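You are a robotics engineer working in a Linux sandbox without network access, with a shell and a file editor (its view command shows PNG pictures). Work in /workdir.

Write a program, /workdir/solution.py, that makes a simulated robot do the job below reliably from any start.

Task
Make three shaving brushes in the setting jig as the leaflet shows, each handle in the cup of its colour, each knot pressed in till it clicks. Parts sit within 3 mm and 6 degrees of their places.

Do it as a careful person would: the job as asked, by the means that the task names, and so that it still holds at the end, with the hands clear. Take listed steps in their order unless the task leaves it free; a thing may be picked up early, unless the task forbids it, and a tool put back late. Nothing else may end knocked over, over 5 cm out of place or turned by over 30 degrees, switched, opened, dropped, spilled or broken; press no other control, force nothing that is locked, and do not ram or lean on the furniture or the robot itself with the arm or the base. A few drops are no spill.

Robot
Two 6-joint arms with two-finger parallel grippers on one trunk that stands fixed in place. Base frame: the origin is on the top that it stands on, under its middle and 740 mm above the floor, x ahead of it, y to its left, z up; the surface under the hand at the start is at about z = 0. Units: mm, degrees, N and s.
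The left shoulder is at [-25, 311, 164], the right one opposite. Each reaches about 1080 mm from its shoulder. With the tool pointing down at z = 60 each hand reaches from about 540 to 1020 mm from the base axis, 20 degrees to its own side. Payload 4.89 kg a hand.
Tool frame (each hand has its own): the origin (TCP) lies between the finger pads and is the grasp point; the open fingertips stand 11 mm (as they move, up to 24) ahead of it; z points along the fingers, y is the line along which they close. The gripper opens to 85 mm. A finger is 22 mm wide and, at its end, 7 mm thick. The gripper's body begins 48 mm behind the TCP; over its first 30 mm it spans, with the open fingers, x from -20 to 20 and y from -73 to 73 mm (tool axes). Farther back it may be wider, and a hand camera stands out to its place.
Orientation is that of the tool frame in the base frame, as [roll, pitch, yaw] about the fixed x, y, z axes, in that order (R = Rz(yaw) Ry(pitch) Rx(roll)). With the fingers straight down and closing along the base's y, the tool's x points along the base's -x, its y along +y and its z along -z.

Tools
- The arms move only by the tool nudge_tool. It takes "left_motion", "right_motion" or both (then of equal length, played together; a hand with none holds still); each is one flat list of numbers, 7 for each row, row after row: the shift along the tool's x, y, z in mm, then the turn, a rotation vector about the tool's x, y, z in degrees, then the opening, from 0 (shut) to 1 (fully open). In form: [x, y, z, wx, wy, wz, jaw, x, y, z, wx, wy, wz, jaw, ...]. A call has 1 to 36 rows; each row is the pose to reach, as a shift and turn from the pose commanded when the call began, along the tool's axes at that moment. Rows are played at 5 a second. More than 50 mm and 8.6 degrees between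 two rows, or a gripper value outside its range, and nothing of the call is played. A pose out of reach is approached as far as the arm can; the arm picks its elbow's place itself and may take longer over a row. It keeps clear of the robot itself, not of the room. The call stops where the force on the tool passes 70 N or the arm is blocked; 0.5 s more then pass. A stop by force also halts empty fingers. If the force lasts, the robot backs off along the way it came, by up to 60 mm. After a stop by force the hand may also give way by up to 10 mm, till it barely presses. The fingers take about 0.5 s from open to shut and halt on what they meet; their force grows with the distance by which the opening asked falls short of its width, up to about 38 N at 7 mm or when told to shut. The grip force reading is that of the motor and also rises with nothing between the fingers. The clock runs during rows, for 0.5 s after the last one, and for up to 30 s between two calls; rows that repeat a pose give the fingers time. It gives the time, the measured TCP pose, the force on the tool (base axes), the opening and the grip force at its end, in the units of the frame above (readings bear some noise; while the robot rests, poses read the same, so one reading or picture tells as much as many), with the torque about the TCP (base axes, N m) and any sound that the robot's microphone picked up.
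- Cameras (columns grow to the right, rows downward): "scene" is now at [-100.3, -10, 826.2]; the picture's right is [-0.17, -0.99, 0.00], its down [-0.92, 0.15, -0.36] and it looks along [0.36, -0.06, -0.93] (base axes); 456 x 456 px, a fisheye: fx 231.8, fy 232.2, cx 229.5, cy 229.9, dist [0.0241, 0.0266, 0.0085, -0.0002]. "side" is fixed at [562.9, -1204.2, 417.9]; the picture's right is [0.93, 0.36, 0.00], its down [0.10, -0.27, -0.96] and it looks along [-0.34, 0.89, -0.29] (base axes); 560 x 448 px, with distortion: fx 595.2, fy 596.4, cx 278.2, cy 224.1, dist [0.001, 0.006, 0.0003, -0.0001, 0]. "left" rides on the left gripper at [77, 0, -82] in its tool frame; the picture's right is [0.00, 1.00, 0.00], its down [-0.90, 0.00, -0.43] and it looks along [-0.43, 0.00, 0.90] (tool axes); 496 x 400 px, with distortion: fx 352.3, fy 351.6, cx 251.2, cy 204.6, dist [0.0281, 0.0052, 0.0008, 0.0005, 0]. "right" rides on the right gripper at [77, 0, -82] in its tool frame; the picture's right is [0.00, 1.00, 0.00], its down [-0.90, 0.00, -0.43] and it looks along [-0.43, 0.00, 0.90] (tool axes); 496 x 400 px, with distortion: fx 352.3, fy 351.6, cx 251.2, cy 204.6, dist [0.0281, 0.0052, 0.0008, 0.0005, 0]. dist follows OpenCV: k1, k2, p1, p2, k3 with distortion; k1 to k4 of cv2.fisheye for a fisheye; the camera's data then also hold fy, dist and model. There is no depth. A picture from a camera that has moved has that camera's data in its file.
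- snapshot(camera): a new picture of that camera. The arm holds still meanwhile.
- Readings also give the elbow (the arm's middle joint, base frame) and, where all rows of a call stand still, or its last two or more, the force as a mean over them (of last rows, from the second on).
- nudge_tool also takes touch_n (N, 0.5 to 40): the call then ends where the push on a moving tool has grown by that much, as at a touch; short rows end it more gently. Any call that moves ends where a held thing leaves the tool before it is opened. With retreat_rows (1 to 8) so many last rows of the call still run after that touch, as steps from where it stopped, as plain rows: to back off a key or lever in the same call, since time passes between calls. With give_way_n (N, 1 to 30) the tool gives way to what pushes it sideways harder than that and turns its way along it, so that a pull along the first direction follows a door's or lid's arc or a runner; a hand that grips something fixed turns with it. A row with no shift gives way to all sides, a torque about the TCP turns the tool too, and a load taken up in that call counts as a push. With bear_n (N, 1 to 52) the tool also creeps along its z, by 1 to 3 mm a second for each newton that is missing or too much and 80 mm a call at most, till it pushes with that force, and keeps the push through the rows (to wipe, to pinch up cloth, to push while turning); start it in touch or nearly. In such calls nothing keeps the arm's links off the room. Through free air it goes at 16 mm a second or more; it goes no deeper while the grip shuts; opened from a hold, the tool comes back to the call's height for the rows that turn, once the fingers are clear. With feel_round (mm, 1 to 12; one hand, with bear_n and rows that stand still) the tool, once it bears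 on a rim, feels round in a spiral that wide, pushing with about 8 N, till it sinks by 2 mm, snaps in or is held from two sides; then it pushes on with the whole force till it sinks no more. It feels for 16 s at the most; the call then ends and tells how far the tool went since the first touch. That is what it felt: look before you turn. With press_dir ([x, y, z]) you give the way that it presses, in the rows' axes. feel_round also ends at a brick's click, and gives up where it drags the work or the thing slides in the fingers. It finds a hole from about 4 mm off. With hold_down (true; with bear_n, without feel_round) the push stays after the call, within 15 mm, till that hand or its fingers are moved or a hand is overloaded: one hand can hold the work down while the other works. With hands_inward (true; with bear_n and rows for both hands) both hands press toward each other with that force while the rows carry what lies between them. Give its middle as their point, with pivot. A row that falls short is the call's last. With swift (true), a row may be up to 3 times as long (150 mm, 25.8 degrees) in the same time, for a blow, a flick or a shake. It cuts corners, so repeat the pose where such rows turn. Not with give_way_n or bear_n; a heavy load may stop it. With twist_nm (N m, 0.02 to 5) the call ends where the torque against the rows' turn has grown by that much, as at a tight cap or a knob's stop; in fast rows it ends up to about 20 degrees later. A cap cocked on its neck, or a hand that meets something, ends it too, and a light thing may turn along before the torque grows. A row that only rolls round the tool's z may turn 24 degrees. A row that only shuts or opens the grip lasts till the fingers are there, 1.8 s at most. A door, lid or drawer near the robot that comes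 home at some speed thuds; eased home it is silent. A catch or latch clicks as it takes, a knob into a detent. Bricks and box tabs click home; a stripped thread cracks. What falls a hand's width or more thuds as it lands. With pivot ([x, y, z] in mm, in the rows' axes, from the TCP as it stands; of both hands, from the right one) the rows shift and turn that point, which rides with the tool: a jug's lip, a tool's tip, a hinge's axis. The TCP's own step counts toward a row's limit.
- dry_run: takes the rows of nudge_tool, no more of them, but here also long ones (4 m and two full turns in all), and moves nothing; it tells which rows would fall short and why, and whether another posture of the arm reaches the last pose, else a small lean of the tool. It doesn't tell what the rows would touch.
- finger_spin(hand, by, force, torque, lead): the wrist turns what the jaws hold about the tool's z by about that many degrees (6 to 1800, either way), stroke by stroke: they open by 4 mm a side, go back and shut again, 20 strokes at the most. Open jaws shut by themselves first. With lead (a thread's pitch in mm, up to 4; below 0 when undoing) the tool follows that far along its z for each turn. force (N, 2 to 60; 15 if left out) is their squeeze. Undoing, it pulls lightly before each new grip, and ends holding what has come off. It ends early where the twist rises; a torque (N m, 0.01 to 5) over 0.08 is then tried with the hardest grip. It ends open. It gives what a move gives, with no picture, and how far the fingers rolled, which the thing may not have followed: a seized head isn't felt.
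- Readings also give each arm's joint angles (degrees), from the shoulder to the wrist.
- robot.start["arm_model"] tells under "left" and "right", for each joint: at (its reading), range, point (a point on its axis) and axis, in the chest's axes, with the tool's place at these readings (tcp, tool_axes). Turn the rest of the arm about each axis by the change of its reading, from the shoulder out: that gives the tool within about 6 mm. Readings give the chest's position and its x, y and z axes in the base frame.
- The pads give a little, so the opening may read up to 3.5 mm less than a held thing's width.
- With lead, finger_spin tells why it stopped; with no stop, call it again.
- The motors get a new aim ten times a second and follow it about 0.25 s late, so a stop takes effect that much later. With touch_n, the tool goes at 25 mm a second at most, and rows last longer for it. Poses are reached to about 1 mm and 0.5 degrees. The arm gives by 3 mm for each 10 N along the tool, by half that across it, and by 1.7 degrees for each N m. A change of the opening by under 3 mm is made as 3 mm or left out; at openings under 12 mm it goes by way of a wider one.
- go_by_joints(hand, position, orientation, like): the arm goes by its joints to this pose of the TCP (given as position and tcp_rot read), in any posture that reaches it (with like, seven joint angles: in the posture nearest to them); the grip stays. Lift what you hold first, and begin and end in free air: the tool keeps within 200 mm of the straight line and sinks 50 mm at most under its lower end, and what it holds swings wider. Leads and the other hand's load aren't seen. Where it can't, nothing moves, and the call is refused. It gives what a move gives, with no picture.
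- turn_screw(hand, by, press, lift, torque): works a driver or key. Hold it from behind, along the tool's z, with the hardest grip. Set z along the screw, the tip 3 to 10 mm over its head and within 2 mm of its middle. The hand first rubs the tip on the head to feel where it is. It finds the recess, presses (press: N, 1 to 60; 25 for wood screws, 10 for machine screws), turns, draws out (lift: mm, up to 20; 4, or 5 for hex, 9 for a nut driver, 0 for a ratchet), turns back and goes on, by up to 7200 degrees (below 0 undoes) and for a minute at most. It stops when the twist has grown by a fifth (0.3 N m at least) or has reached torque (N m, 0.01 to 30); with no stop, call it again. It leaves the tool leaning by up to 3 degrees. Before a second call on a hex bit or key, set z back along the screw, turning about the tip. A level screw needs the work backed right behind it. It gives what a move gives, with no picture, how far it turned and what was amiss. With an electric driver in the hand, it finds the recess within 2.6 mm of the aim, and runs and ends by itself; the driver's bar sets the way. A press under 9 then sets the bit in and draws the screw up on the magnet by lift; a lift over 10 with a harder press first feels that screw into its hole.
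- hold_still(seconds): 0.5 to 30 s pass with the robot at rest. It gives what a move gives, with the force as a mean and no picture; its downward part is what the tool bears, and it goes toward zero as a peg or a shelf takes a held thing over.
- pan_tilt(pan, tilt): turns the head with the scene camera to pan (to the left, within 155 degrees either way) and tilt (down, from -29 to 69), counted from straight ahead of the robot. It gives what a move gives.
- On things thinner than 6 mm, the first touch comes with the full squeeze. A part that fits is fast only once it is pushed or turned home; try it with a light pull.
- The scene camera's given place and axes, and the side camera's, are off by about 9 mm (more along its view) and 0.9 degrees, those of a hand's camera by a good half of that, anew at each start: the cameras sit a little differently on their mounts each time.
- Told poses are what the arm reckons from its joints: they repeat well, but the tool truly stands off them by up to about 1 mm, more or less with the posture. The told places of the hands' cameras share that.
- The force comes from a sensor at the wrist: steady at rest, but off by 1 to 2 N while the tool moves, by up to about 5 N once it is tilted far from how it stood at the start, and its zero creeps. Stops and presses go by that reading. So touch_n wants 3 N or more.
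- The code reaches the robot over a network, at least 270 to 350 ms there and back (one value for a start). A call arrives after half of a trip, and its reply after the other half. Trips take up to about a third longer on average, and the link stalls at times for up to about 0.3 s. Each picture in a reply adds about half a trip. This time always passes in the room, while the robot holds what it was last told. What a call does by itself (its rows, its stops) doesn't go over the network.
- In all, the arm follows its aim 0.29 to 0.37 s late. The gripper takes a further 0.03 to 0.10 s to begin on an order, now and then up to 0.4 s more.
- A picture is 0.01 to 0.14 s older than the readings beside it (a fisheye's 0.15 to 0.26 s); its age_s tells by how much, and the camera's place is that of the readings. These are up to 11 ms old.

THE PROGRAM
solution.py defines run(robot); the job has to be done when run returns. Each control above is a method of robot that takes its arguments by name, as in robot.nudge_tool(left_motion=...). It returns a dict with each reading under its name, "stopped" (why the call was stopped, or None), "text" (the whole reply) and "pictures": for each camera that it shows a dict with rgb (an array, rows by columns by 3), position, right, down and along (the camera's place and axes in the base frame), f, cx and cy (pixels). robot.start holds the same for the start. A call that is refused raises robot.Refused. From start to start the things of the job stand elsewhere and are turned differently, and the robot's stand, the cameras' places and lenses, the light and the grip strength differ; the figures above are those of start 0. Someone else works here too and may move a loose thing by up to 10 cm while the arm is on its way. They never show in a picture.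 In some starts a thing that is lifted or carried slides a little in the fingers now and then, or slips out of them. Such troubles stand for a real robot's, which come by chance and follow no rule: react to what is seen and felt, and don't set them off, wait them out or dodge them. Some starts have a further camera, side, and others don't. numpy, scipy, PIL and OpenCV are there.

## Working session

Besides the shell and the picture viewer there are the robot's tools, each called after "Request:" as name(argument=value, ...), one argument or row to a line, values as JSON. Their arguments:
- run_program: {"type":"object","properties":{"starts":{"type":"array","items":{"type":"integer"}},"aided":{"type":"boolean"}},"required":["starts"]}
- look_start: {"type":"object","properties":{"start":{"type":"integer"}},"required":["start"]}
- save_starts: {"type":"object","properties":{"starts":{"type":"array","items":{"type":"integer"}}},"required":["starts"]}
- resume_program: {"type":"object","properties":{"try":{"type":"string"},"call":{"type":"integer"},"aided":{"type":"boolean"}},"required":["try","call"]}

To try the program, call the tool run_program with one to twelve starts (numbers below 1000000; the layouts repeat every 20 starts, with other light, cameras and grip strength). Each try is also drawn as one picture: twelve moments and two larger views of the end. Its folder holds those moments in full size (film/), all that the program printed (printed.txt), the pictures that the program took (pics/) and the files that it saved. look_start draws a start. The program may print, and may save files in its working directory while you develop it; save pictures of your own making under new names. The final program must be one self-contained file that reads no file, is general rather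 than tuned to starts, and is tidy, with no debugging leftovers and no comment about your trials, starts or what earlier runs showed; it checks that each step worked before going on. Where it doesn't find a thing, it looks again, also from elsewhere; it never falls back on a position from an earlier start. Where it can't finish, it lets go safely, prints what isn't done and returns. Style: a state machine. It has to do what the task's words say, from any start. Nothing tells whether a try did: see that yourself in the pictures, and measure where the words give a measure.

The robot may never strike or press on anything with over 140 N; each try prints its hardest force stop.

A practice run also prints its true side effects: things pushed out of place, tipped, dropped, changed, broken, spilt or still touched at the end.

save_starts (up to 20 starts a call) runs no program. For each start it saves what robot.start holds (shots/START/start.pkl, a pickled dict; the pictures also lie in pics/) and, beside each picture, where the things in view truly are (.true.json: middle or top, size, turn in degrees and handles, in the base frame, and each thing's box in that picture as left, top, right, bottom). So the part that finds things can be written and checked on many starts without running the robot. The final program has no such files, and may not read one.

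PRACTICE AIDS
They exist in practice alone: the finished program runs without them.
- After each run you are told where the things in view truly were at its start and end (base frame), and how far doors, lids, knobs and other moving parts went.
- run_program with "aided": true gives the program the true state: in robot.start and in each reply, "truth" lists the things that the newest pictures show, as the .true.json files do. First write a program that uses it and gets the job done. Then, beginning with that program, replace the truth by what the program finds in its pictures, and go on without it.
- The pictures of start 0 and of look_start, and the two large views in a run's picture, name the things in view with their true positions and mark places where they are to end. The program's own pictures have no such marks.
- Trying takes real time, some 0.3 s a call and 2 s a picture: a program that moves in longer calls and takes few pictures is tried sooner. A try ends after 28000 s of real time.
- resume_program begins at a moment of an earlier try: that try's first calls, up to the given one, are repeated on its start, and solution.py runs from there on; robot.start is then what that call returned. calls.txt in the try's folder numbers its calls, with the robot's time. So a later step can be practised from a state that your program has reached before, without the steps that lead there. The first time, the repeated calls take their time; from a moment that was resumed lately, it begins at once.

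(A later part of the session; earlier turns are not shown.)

View /workdir/v/side.png

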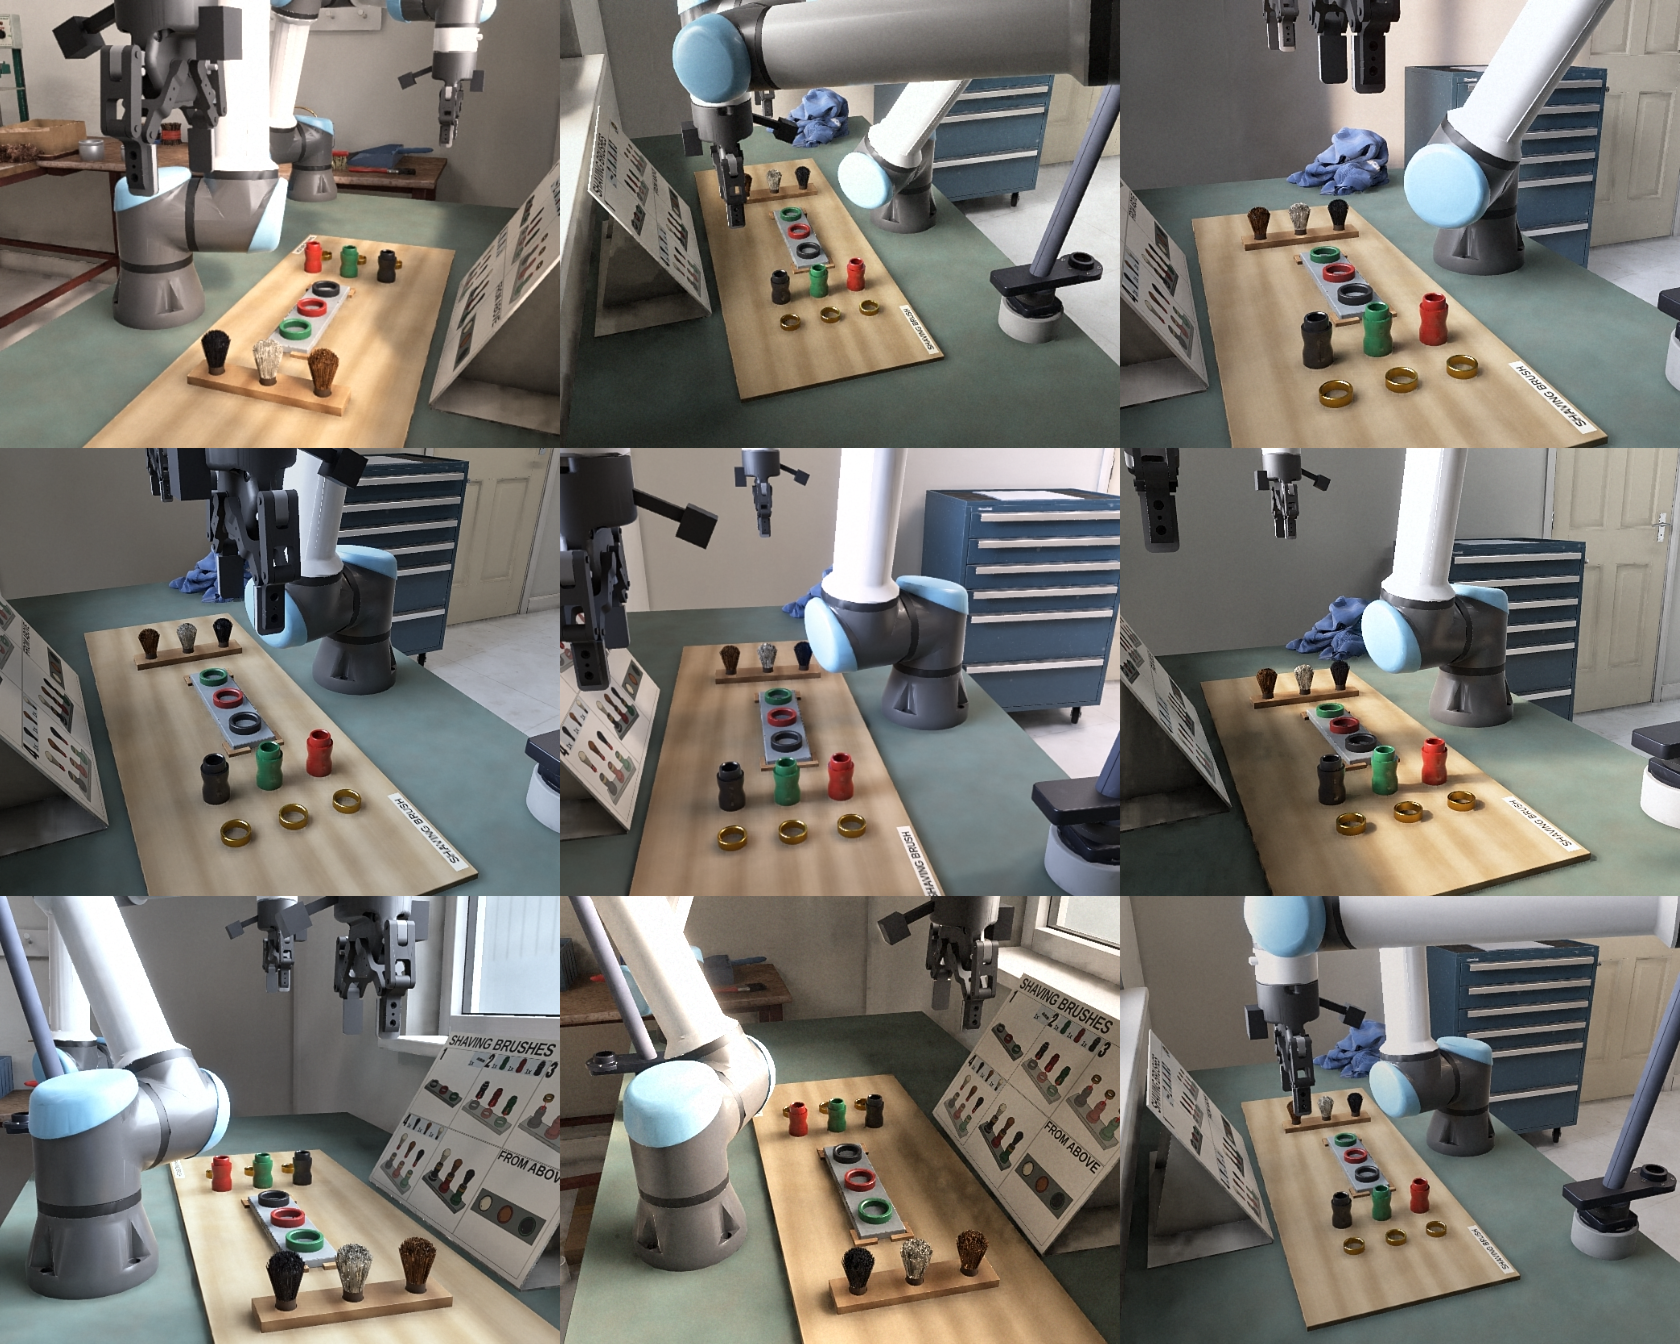

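View /workdir/v/right.png

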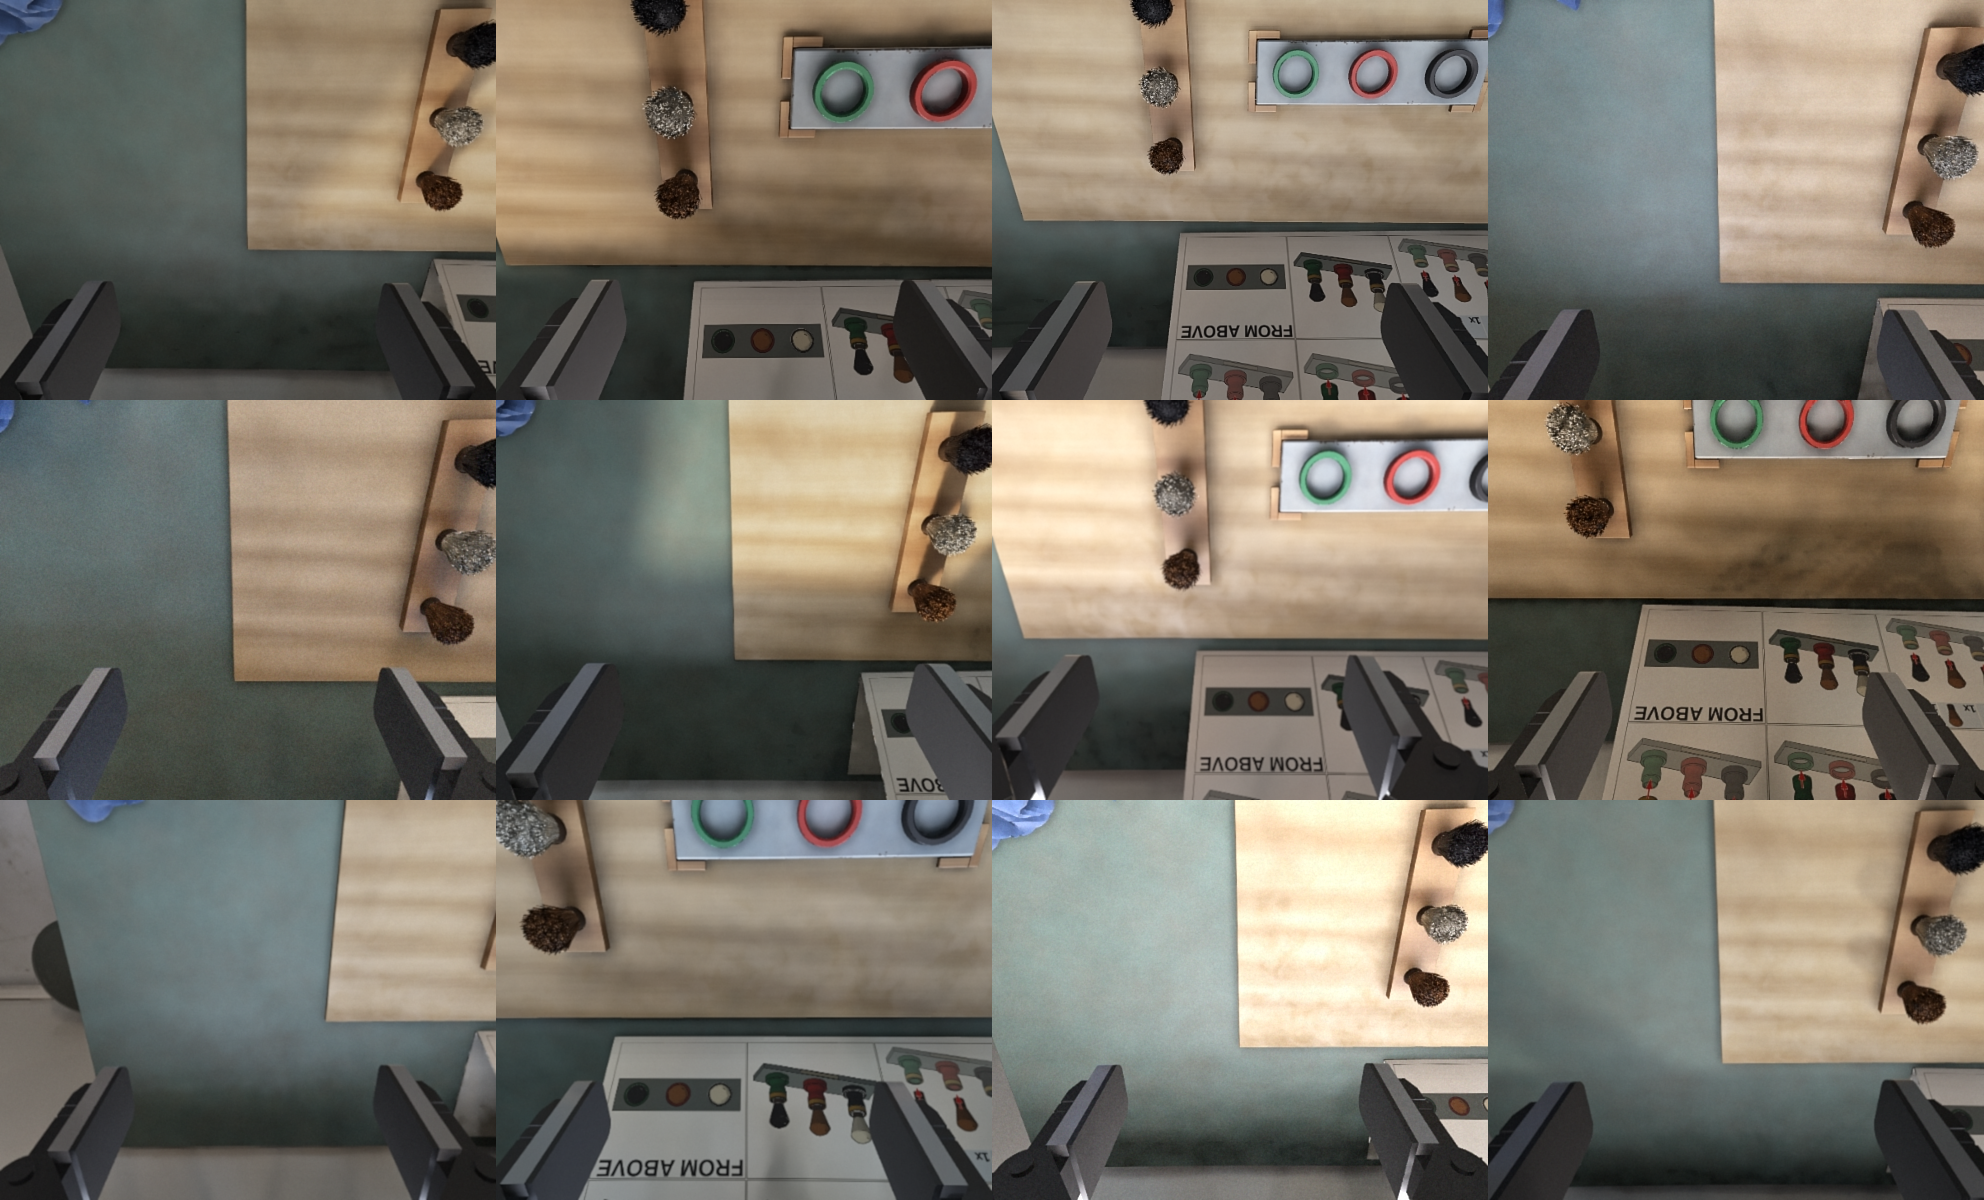

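```bash
cd /workdir; cat > lib.py <<'E'
import numpy as np, cv2, pickle, time
from scipy.spatial.transform import Rotation as Rot
DOWN = np.diag([-1.0, 1.0, -1.0])
def Rz(a): return Rot.from_euler('z', a, degrees=True).as_matrix()
def Ry(a): return Rot.from_euler('y', a, degrees=True).as_matrix()
def Rx(a): return Rot.from_euler('x', a, degrees=True).as_matrix()
def brief(r, h):
    return f"t={r['time_s']} p={r[h+'_position']} r={r[h+'_tcp_rot']} F={r[h+'_ft_force']} T={r[h+'_ft_torque']} gap={r[h+'_finger_gap']} gf={r[h+'_grip_force']} stop={r['stopped']}"
class Arm:
    def __init__(s, robot, h):
        s.robot, s.h = robot, h
        s.sync(robot.start); s.jaw = min(1.0, robot.start[h+'_finger_gap']/85.0)
    def sync(s, r):
        s.last = r
        s.p = np.array(r[s.h+'_position'], float)
        s.R = Rot.from_euler('xyz', r[s.h+'_tcp_rot'], degrees=True).as_matrix()
    def rows(s, p, R=None, jaw=None, step=45, hold=0):
        R = s.R if R is None else R
        jaw = s.jaw if jaw is None else jaw
        d = s.R.T @ (np.array(p, float) - s.p)
        w = Rot.from_matrix(s.R.T @ R).as_rotvec(degrees=True)
        n = int(max(1, np.ceil(np.linalg.norm(d)/step), np.ceil(np.linalg.norm(w)/8)))
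        rows = [[*(d*k/n), *(w*k/n), jaw] for k in range(1, n+1)]
        rows += [rows[-1]]*hold
        return [float(x) for r in rows for x in r], R, jaw
    def dry(s, p, R=None):
        m, _, _ = s.rows(p, R)
        return s.robot.dry_run(**{s.h+'_motion': m})
    def go(s, p, R=None, jaw=None, step=45, hold=0, **kw):
        m, R, jaw = s.rows(p, R, jaw, step, hold)
        r = s.robot.nudge_tool(**{s.h+'_motion': m}, **kw)
        s.jaw = jaw; s.last = r
        if r['stopped'] or kw: s.sync(r)
        else: s.p, s.R = np.array(p, float), R
        print('go', np.round(p,1), brief(r, s.h), list(r.get('pictures', {})))
        return r
E
cat > mk.sh <<'E'
#!/bin/bash
cat lib.py $1 > solution.py
E
chmod +x mk.sh
cat > e1.py <<'E'
def run(robot):
    print([m for m in dir(robot) if not m.startswith('_')])
    R = Arm(robot, 'right'); L = Arm(robot, 'left')
    r = L.go([420, 150, 330], DOWN)
    print(r['text']); print(r.keys())
    R.go([R.p[0], R.p[1], 330], DOWN)
    R.go([400, -600, 330], DOWN)
    shots = []
    def snap(tag):
        r = robot.snapshot(camera='right'); shots.append((tag, r)); return r
    R.go([420, -380, 330], Ry(-25) @ DOWN); r = snap('leaf'); print(r['text'])
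    R.go([470, -350, 250], Ry(-30) @ DOWN); snap('leaf2')
    R.go([510, -250, 270], Ry(-30) @ DOWN); snap('leaf3')
    R.go([510, -440, 270], Ry(-30) @ DOWN); snap('leaf4')
    R.go([460, -440, 170], Ry(-30) @ DOWN); snap('leaf5')
    R.go([460, -250, 170], Ry(-30) @ DOWN); snap('leaf6')
    R.go([330, -380, 250], DOWN); snap('jig')
    for p in [(310,-380,60),(310,-450,60),(310,-310,60),(250,-180,40),(250,-105,20),(390,-105,20),(250,-595,30),(390,-595,30)]:
        print(p, R.dry(p, DOWN)['text'])
    pickle.dump(shots, open('shots.pkl', 'wb'))
E
./mk.sh e1.py
```

```text
(no output)
```

Request:
run_program(
  starts=[0],
  aided=true,
)

```text
start 0: the program ran to its end; ended at 23 s after 25 calls; force stops 0; side effects: none; picture: runs/002_start0/film.png
truly, at the start (base frame, mm): black handle middle [390.0, -180.0, 37.0], turned -90.0 degrees; brass collar middle [250.0, -105.0, 14.0], turned -90.0 degrees; red handle middle [250.0, -180.0, 37.0], turned -90.0 degrees; brass collar middle [320.0, -105.0, 14.0], turned -90.0 degrees; green handle middle [320.0, -180.0, 37.0], turned -90.0 degrees; brass collar middle [390.0, -105.0, 14.0], turned -90.0 degrees; white bristle knot middle [320.0, -595.0, 42.0], turned -90.0 degrees; brown bristle knot middle [390.0, -595.0, 42.0], turned -90.0 degrees; black bristle knot middle [250.0, -595.0, 42.0], turned -90.0 degrees; leaflet middle [610.0, -345.0, 133.0], turned -91.0 degrees; blue work t-shirt middle [107.0, -1003.0, 44.0], its own corners (two of the hem, then the upper outer ends) [[116.0, -1097.0, 3.0], [89.0, -993.0, 2.0], [236.0, -1084.0, 12.0], [48.0, -1072.0, 1.0]], the middle of its top edge [140.0, -893.0, 5.0], 12% lying open; setting jig middle [310.0, -380.0, 21.0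], turned -90.0 degrees; shaving brush kit board middle [335.0, -380.0, 11.0], turned -90.0 degrees
truly, at the end (base frame, mm): black handle middle [390.0, -180.0, 37.0], turned -90.0 degrees; brass collar middle [250.0, -105.0, 14.0], turned -90.0 degrees; red handle middle [250.0, -180.0, 37.0], turned -90.0 degrees; brass collar middle [320.0, -105.0, 14.0], turned -90.0 degrees; green handle middle [320.0, -180.0, 37.0], turned -90.0 degrees; brass collar middle [390.0, -105.0, 14.0], turned -90.0 degrees; white bristle knot middle [320.0, -595.0, 42.0], turned -90.0 degrees; brown bristle knot middle [390.0, -595.0, 42.0], turned -90.0 degrees; black bristle knot middle [250.0, -595.0, 42.0], turned -90.0 degrees; setting jig middle [310.0, -380.0, 21.0], turned -90.0 degrees; shaving brush kit board middle [335.0, -380.0, 11.0], turned -90.0 degrees; leaflet middle [610.0, -345.0, 133.0], turned -91.0 degrees
[-180.0, 0.0, 180.0]
right_ft_force: [-0.1, -0.1, 0.2]
right_ft_torque: [0.01, -0.01, 0.0]
right_finger_gap: 85.2
right_grip_force: 0.0
right_joint angles: [-72.3, -7.9, 0.0, 100.9, 92.9, 90.0, -72.3]
right_elbow: [49.2, -362.0, 585.1]
left joints allow a turn about the tool's z of: [190.0, -150.0]
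chest position: [0.2, -0.1, 164.2]
chest axes: [[1.0, 0.0001, 0.0], [-0.0001, 1.0, 0.0], [0.0, 0.0, 1.0]]
head pan, tilt: [-9.5, 68.8]
dict_keys(['stopped', 'text', 'time_s', 'left_position', 'left_tcp_rot', 'left_ft_force', 'left_ft_torque', 'left_finger_gap', 'left_grip_force', 'left_joint angles', 'left_elbow', 'right_position', 'right_tcp_rot', 'right_ft_force', 'right_ft_torque', 'right_finger_gap', 'right_grip_force', 'right_joint angles', 'right_elbow', "left joints allow a turn about the tool's z of", 'chest position', 'chest axes', 'head pan, tilt', 'truth', 'pictures'])
go [ 319.  -791.9  330. ] t=3.2 p=[319.1, -791.7, 330.1] r=[-180.0, 0.0, 180.0] F=[0.2, 0.3, 0.2] T=[-0.04, 0.03, -0.02] gap=85.2 gf=0.0 stop=None []
go [ 400 -600  330] t=5.1 p=[399.3, -599.4, 329.6] r=[-179.8, -0.1, -180.0] F=[0.3, 0.2, 0.4] T=[-0.02, 0.02, 0.0] gap=85.2 gf=0.0 stop=None []
go [ 420 -380  330] t=7.0 p=[419.6, -380.1, 330.2] r=[-179.6, 25.0, 180.0] F=[0.1, -0.6, 1.0] T=[0.07, 0.01, 0.04] gap=85.2 gf=0.0 stop=None []
taken
go [ 470 -350  250] t=9.0 p=[469.6, -350.1, 250.1] r=[179.9, 29.8, 179.8] F=[-0.5, -0.6, 1.2] T=[0.06, -0.05, 0.04] gap=85.2 gf=0.0 stop=None []
go [ 510 -250  270] t=11.0 p=[510.3, -249.4, 269.9] r=[-180.0, 29.8, 179.8] F=[0.3, -1.0, 1.2] T=[0.12, 0.03, 0.06] gap=85.2 gf=0.1 stop=None []
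go [ 510 -440  270] t=13.3 p=[510.3, -440.7, 269.6] r=[179.7, 29.9, 179.8] F=[0.1, -0.9, 0.9] T=[0.11, 0.01, 0.04] gap=85.2 gf=0.1 stop=None []
go [ 460 -440  170] t=15.3 p=[459.9, -440.2, 170.0] r=[179.8, 30.1, 179.8] F=[0.4, -0.9, 1.1] T=[0.1, 0.07, 0.06] gap=85.2 gf=0.0 stop=None []
go [ 460 -250  170] t=17.7 p=[460.4, -249.9, 170.0] r=[-179.9, 29.9, 179.9] F=[0.3, -0.7, 1.2] T=[0.09, 0.03, 0.03] gap=85.2 gf=0.1 stop=None []
go [ 330 -380  250] t=20.2 p=[329.8, -379.9, 250.2] r=[179.9, 0.4, -179.8] F=[0.5, 0.8, 0.4] T=[-0.12, 0.08, 0.0] gap=85.2 gf=0.1 stop=None []
(310, -380, 60) every row is in reach
(310, -450, 60) every row is in reach
(310, -310, 60) every row is in reach
(250, -180, 40) every row is in reach
(250, -105, 20) every row is in reach
(390, -105, 20) every row is in reach
(250, -595, 30) every row is in reach
(390, -595, 30) every row is in reach
```

```bash
cd /workdir; ls -R runs/002_start0; head -40 runs/002_start0/printed.txt; cat runs/002_start0/calls.txt | cut -c1-150
```

```text
runs/002_start0:
calls.txt
film
film.png
pics
printed.txt
shots.pkl
solution.py

runs/002_start0/film:
00_0s.png
01_0s.png
02_5s.png
03_5s.png
04_11s.png
05_11s.png
06_18s.png
07_18s.png
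08_23s.png
09_23s.png
10_23s.png
11_23s.png

runs/002_start0/pics:
000_left.json
000_left.png
000_right.json
000_right.png
000_scene.json
000_scene.png
000_side.json
000_side.png
006_right.json
006_right.png
008_right.json
008_right.png
011_right.json
011_right.png
013_right.json
013_right.png
015_right.json
015_right.png
018_right.json
018_right.png
020_right.json
020_right.png
['Refused', 'start']
go [420 150 330] t=2.0 p=[420.1, 150.3, 329.7] r=[-179.8, 0.0, -180.0] F=[-0.3, 0.1, 0.1] T=[0.01, -0.05, -0.02] gap=85.2 gf=0.2 stop=None []
time_s: 2.0
left_position: [420.1, 150.3, 329.7]
left_tcp_rot: [-179.8, 0.0, -180.0]
left_ft_force: [-0.3, 0.1, 0.1]
left_ft_torque: [0.01, -0.05, -0.02]
left_finger_gap: 85.2
left_grip_force: 0.2
left_joint angles: [19.4, -8.6, 0.0, 100.4, 92.0, 89.8, 19.4]
left_elbow: [-2.0, 434.0, 584.1]
right_position: [319.2, -791.8, 322.9]
right_tcp_rot: [-180.0, 0.0, 180.0]
right_ft_force: [-0.1, -0.1, 0.2]
right_ft_torque: [0.01, -0.01, 0.0]
right_finger_gap: 85.2
right_grip_force: 0.0
right_joint angles: [-72.3, -7.9, 0.0, 100.9, 92.9, 90.0, -72.3]
right_elbow: [49.2, -362.0, 585.1]
left joints allow a turn about the tool's z of: [190.0, -150.0]
chest position: [0.2, -0.1, 164.2]
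chest axes: [[1.0, 0.0001, 0.0], [-0.0001, 1.0, 0.0], [0.0, 0.0, 1.0]]
head pan, tilt: [-9.5, 68.8]
dict_keys(['stopped', 'text', 'time_s', 'left_position', 'left_tcp_rot', 'left_ft_force', 'left_ft_torque', 'left_finger_gap', 'left_grip_force', 'left_joint angles', 'left_elbow', 'right_position', 'right_tcp_rot', 'right_ft_force', 'right_ft_torque', 'right_finger_gap', 'right_grip_force', 'right_joint angles', 'right_elbow', "left joints allow a turn about the tool's z of", 'chest position', 'chest axes', 'head pan, tilt', 'truth', 'pictures'])
go [ 319.  -791.9  330. ] t=3.2 p=[319.1, -791.7, 330.1] r=[-180.0, 0.0, 180.0] F=[0.2, 0.3, 0.2] T=[-0.04, 0.03, -0.02] gap=85.2 gf=0.0 stop=None []
go [ 400 -600  330] t=5.1 p=[399.3, -599.4, 329.6] r=[-179.8, -0.1, -180.0] F=[0.3, 0.2, 0.4] T=[-0.02, 0.02, 0.0] gap=85.2 gf=0.0 stop=None []
go [ 420 -380  330] t=7.0 p=[419.6, -380.1, 330.2] r=[-179.6, 25.0, 180.0] F=[0.1, -0.6, 1.0] T=[0.07, 0.01, 0.04] gap=85.2 gf=0.0 stop=None []
taken
go [ 470 -350  250] t=9.0 p=[469.6, -350.1, 250.1] r=[179.9, 29.8, 179.8] F=[-0.5, -0.6, 1.2] T=[0.06, -0.05, 0.04] gap=85.2 gf=0.0 stop=None []
go [ 510 -250  270] t=11.0 p=[510.3, -249.4, 269.9] r=[-180.0, 29.8, 179.8] F=[0.3, -1.0, 1.2] T=[0.12, 0.03, 0.06] gap=85.2 gf=0.1 stop=None []
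go [ 510 -440  270] t=13.3 p=[510.3, -440.7, 269.6] r=[179.7, 29.9, 179.8] F=[0.1, -0.9, 0.9] T=[0.11, 0.01, 0.04] gap=85.2 gf=0.1 stop=None []
go [ 460 -440  170] t=15.3 p=[459.9, -440.2, 170.0] r=[179.8, 30.1, 179.8] F=[0.4, -0.9, 1.1] T=[0.1, 0.07, 0.06] gap=85.2 gf=0.0 stop=None []
go [ 460 -250  170] t=17.7 p=[460.4, -249.9, 170.0] r=[-179.9, 29.9, 179.9] F=[0.3, -0.7, 1.2] T=[0.09, 0.03, 0.03] gap=85.2 gf=0.1 stop=None []
go [ 330 -380  250] t=20.2 p=[329.8, -379.9, 250.2] r=[179.9, 0.4, -179.8] F=[0.5, 0.8, 0.4] T=[-0.12, 0.08, 0.0] gap=85.2 gf=0.1 stop=None []
(310, -380, 60) every row is in reach
(310, -450, 60) every row is in reach
(310, -310, 60) every row is in reach
(250, -180, 40) every row is in reach
(250, -105, 20) every row is in reach
(390, -105, 20) every row is in reach
1 2.0 s nudge_tool
2 3.2 s nudge_tool
3 5.1 s nudge_tool
4 7.0 s nudge_tool
5 7.3 s snapshot
6 9.0 s nudge_tool
7 9.3 s snapshot
8 11.0 s nudge_tool
9 11.3 s snapshot
10 13.3 s nudge_tool
11 13.6 s snapshot
12 15.3 s nudge_tool
13 15.6 s snapshot
14 17.7 s nudge_tool
15 17.9 s snapshot
16 20.2 s nudge_tool
17 20.5 s snapshot
18 20.9 s dry_run
19 21.2 s dry_run
20 21.5 s dry_run
21 21.8 s dry_run
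22 22.1 s dry_run
23 22.3 s dry_run
24 22.6 s dry_run
25 22.9 s dry_run
```

```bash
cd /workdir; cat > mont.py <<'E'
import sys, glob, cv2, numpy as np
# usage: mont.py out cols scale rot files...
out, cols, sc, rot = sys.argv[1], int(sys.argv[2]), float(sys.argv[3]), int(sys.argv[4])
ims=[]
for f in sys.argv[5:]:
    im=cv2.imread(f)
    if rot: im=im[::-1,::-1].copy()
    im=cv2.resize(im,None,fx=sc,fy=sc,interpolation=cv2.INTER_CUBIC if sc>1 else cv2.INTER_AREA)
    cv2.putText(im,f.split('/')[-1][:-4],(4,14),0,0.5,(0,255,255),1)
    ims.append(im)
H=max(i.shape[0] for i in ims); W=max(i.shape[1] for i in ims)
ims=[cv2.copyMakeBorder(i,0,H-i.shape[0],0,W-i.shape[1],0) for i in ims]
while len(ims)%cols: ims.append(np.zeros_like(ims[0]))
cv2.imwrite(out,np.vstack([np.hstack(ims[i:i+cols]) for i in range(0,len(ims),cols)]))
E
P=runs/002_start0/pics; python3 mont.py v/a.png 3 1.3 1 $P/006_right.png $P/008_right.png $P/011_right.png $P/013_right.png $P/015_right.png $P/018_right.png
```

```text
(no output)
```

View /workdir/v/a.png

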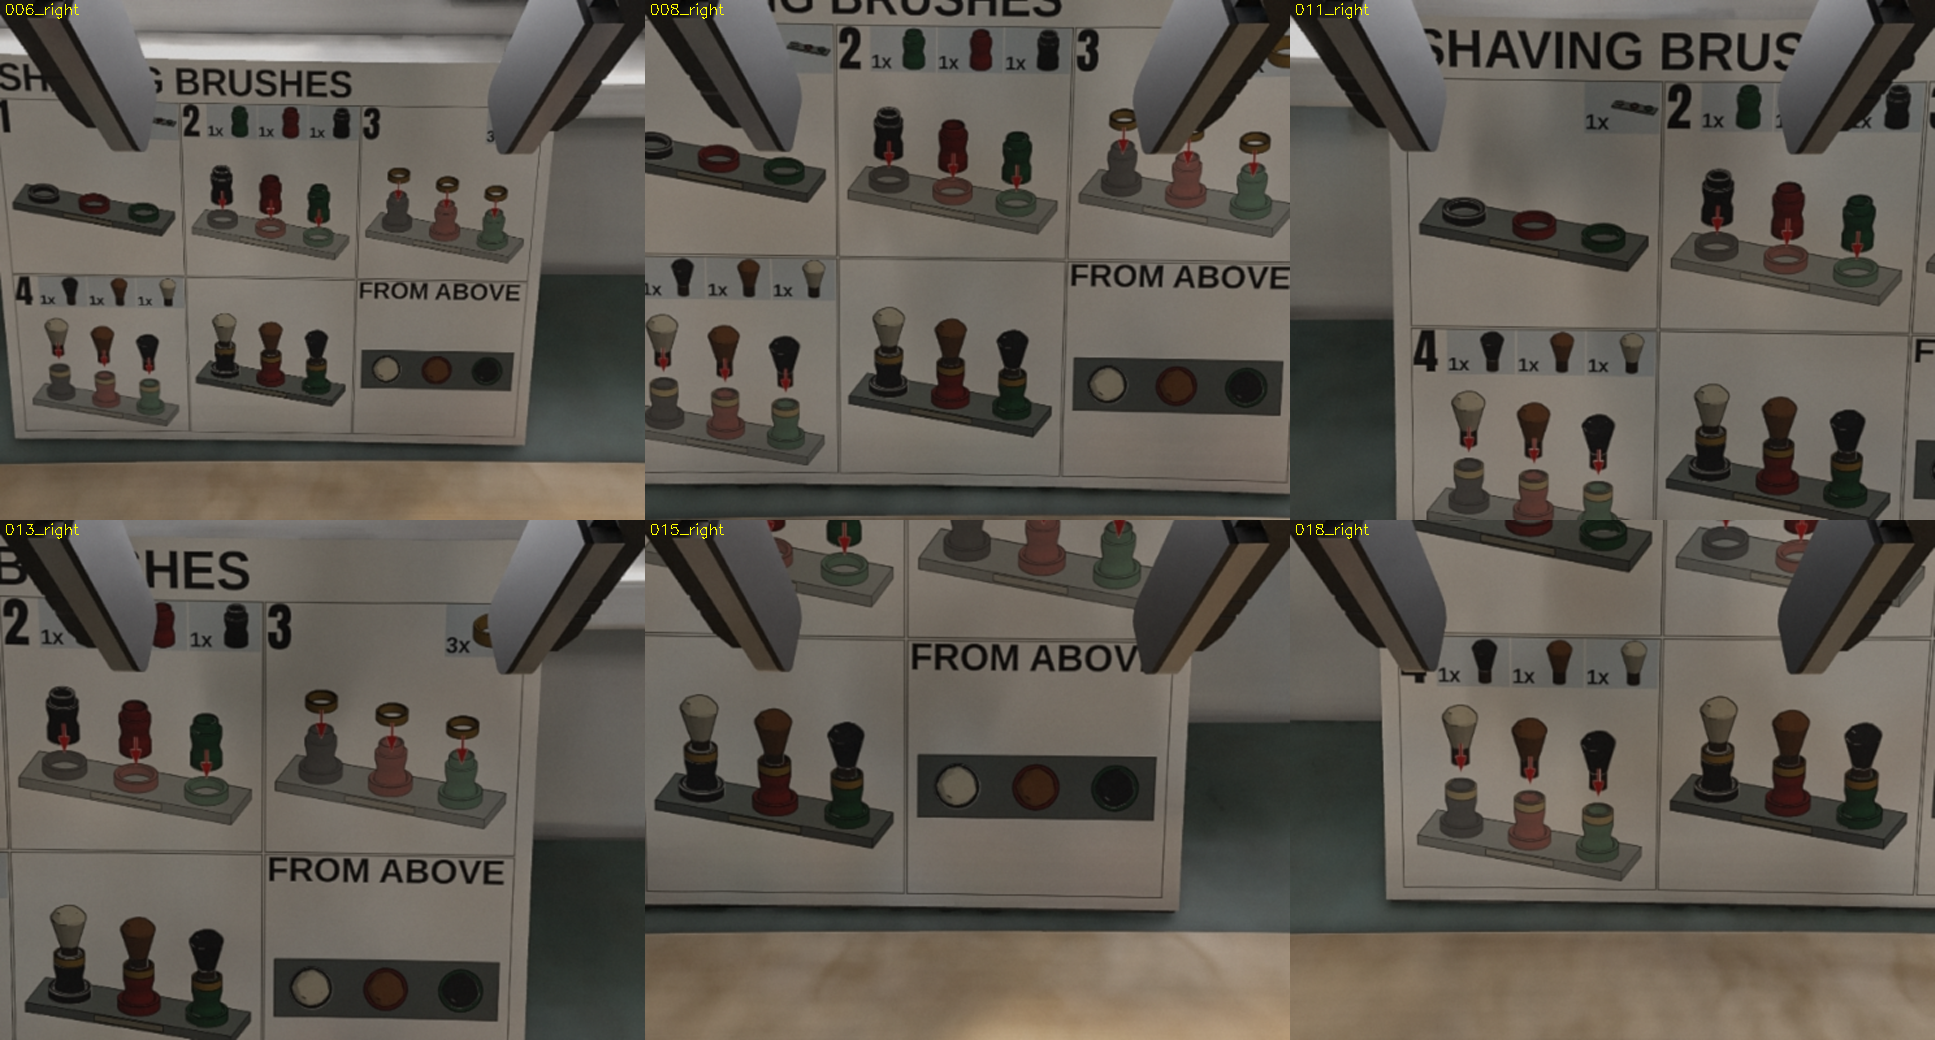

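```bash
cd /workdir; cat > e2.py <<'E'
def run(robot):
    R = Arm(robot, 'right'); L = Arm(robot, 'left')
    shots = []
    def snap(tag, cam='right'):
        r = robot.snapshot(camera=cam); shots.append((tag, r)); return r
    # left arm looks at collars and handles from +y
    Rl = Rz(-90) @ Ry(-45) @ DOWN
    L.go([320, 0, 250], Rz(-90) @ DOWN)
    L.go([320, -120, 120], Rl); snap('h1', 'left')
    L.go([320, -135, 90], Rl); snap('h2', 'left')
    L.go([250, -135, 90], Rl); snap('h3', 'left')
    L.go([320, -60, 65], Rl); snap('c1', 'left')
    L.go([320, 0, 250], Rl)
    L.go([420, 150, 330], DOWN)
    R.go([R.p[0], R.p[1], 330], DOWN)
    R.go([400, -600, 250], DOWN)
    Rr = Rz(-90) @ Ry(-45) @ DOWN
    R.go([320, -520, 200], Rr)
    R.go([320, -545, 110], Rr); snap('k1')
    R.go([385, -545, 110], Rr); snap('k2')
    R.go([320, -360, 110], Rr); snap('j1')
    R.go([320, -380, 200], DOWN)
    R.go([330, -380, 90], DOWN); snap('j2')
    R.go([330, -380, 200], DOWN)
    R.go([345, -180, 110], DOWN); snap('h4')
    R.go([345, -105, 100], DOWN); snap('c2')
    R.go([345, -180, 200], DOWN)
    R.go([345, -595, 200], DOWN)
    R.go([345, -595, 120], DOWN); snap('k3')
    pickle.dump(shots, open('shots.pkl', 'wb'))
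    print('\n'*30)
E
./mk.sh e2.py
```

```text
(no output)
```

Request:
run_program(
  starts=[1],
)

```text
start 1: the program ran to its end; ended at 47 s after 32 calls; force stops 0; side effects: none; picture: runs/003_start1/film.png
truly, at the start (base frame, mm): black handle middle [390.0, -180.0, 37.0], turned -90.0 degrees; brass collar middle [250.0, -105.0, 14.0], turned -90.0 degrees; red handle middle [250.0, -180.0, 37.0], turned -90.0 degrees; brass collar middle [320.0, -105.0, 14.0], turned -90.0 degrees; green handle middle [320.0, -180.0, 37.0], turned -90.0 degrees; brass collar middle [390.0, -105.0, 14.0], turned -90.0 degrees; white bristle knot middle [320.0, -595.0, 42.0], turned -90.0 degrees; brown bristle knot middle [390.0, -595.0, 42.0], turned -90.0 degrees; black bristle knot middle [250.0, -595.0, 42.0], turned -90.0 degrees; setting jig middle [310.0, -380.0, 21.0], turned -90.0 degrees; shaving brush kit board middle [335.0, -380.0, 11.0], turned -90.0 degrees; leaflet middle [613.0, -387.0, 133.0], turned -89.0 degrees
truly, at the end (base frame, mm): black handle middle [380.0, -266.0, 37.0], turned -91.0 degrees; brass collar middle [250.0, -105.0, 14.0], turned -90.0 degrees; red handle middle [250.0, -180.0, 37.0], turned -90.0 degrees; brass collar middle [320.0, -105.0, 14.0], turned -90.0 degrees; green handle middle [320.0, -180.0, 37.0], turned -90.0 degrees; brass collar middle [390.0, -105.0, 14.0], turned -90.0 degrees; white bristle knot middle [320.0, -595.0, 42.0], turned -90.0 degrees; brown bristle knot middle [390.0, -595.0, 42.0], turned -90.0 degrees; black bristle knot middle [250.0, -595.0, 42.0], turned -90.0 degrees; shaving brush kit board middle [335.0, -380.0, 11.0], turned -90.0 degrees; setting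 jig middle [310.0, -380.0, 21.0], turned -90.0 degrees; leaflet middle [613.0, -387.0, 133.0], turned -89.0 degrees
one []
go [320 -60  65] t=10.9 p=[319.9, -60.0, 65.3] r=[179.8, 45.0, 90.0] F=[-0.1, -1.3, 0.1] T=[0.21, 0.02, 0.07] gap=85.3 gf=0.0 stop=None []
go [320   0 250] t=13.3 p=[319.4, 0.1, 249.4] r=[179.7, 45.0, 90.0] F=[0.8, -1.1, -0.8] T=[0.1, 0.11, -0.04] gap=85.3 gf=0.0 stop=None []
go [420 150 330] t=16.9 p=[420.2, 150.2, 330.1] r=[-179.9, -0.1, 179.9] F=[-0.1, 0.5, -0.5] T=[-0.08, -0.02, -0.01] gap=85.3 gf=0.0 stop=None []
go [ 343.5 -531.8  330. ] t=18.2 p=[343.7, -531.8, 329.6] r=[-179.9, 0.2, -179.8] F=[0.5, 0.4, -0.6] T=[-0.05, 0.05, -0.01] gap=85.3 gf=0.0 stop=None []
go [ 400 -600  250] t=19.8 p=[400.4, -599.7, 249.6] r=[179.9, 0.0, -179.8] F=[-0.2, 0.4, 1.0] T=[-0.09, -0.03, 0.01] gap=85.3 gf=0.0 stop=None []
go [ 320 -520  200] t=23.3 p=[320.7, -520.1, 200.0] r=[-180.0, 45.1, 90.0] F=[1.7, -1.2, -0.5] T=[0.07, 0.12, -0.21] gap=85.3 gf=0.1 stop=None []
go [ 320 -545  110] t=24.9 p=[319.7, -545.5, 110.4] r=[-179.9, 45.0, 90.1] F=[1.7, -0.8, -0.8] T=[-0.01, 0.11, -0.21] gap=85.3 gf=0.1 stop=None []
go [ 385 -545  110] t=26.7 p=[384.9, -544.8, 109.8] r=[-179.7, 45.0, 90.2] F=[1.2, -1.0, -2.1] T=[-0.14, 0.08, -0.14] gap=85.3 gf=0.1 stop=None []
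go [ 320 -360  110] t=29.1 p=[319.6, -361.1, 110.0] r=[-179.9, 45.2, 90.1] F=[1.2, -0.9, -1.4] T=[-0.04, 0.06, -0.18] gap=85.3 gf=0.0 stop=None []
go [ 320 -380  200] t=33.1 p=[319.5, -379.9, 200.1] r=[179.9, 0.2, -179.8] F=[1.4, 0.2, 0.3] T=[-0.03, 0.22, -0.04] gap=85.3 gf=0.2 stop=None []
go [ 330 -380   90] t=34.7 p=[329.2, -380.1, 90.1] r=[179.9, -0.1, -179.9] F=[0.5, -1.0, 0.5] T=[0.15, 0.04, 0.02] gap=85.3 gf=0.0 stop=None []
go [ 330 -380  200] t=36.7 p=[329.4, -380.4, 199.7] r=[-180.0, 0.1, -179.9] F=[0.1, -0.2, 0.1] T=[0.03, 0.02, 0.0] gap=85.3 gf=0.1 stop=None []
go [ 345 -180  110] t=38.6 p=[344.6, -179.7, 109.5] r=[-179.7, -0.3, -179.9] F=[0.3, 0.0, 0.1] T=[0.03, 0.0, 0.0] gap=85.3 gf=0.0 stop=None []
go [ 345 -105  100] t=40.5 p=[344.8, -105.2, 99.8] r=[-179.8, -0.2, -179.9] F=[0.8, 0.5, 0.9] T=[-0.04, 0.08, 0.0] gap=85.3 gf=0.0 stop=None []
go [ 345 -180  200] t=42.5 p=[344.9, -180.0, 200.1] r=[179.8, -0.1, -179.9] F=[0.8, 0.1, -0.2] T=[-0.02, 0.12, -0.02] gap=85.3 gf=0.1 stop=None []
go [ 345 -595  200] t=45.4 p=[344.5, -595.0, 200.0] r=[179.8, 0.1, -179.9] F=[0.1, 0.6, -0.1] T=[-0.1, 0.01, 0.0] gap=85.3 gf=0.0 stop=None []
go [ 345 -595  120] t=46.8 p=[345.2, -594.7, 120.2] r=[180.0, 0.0, -179.9] F=[0.8, 0.0, -0.1] T=[0.02, 0.09, 0.01] gap=85.3 gf=0.0 stop=None []
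```

```bash
cd /workdir; P=runs/003_start1/pics; ls $P | grep png | tr '\n' ' '; F=$(ls $P/*.png | tail -11); python3 mont.py v/a.png 4 1.0 1 $F
```

```text
000_left.png 000_right.png 000_scene.png 000_side.png 004_left.png 006_left.png 008_left.png 011_left.png 020_right.png 022_right.png 025_right.png 029_right.png 032_right.png 035_right.png 040_right.png 
```

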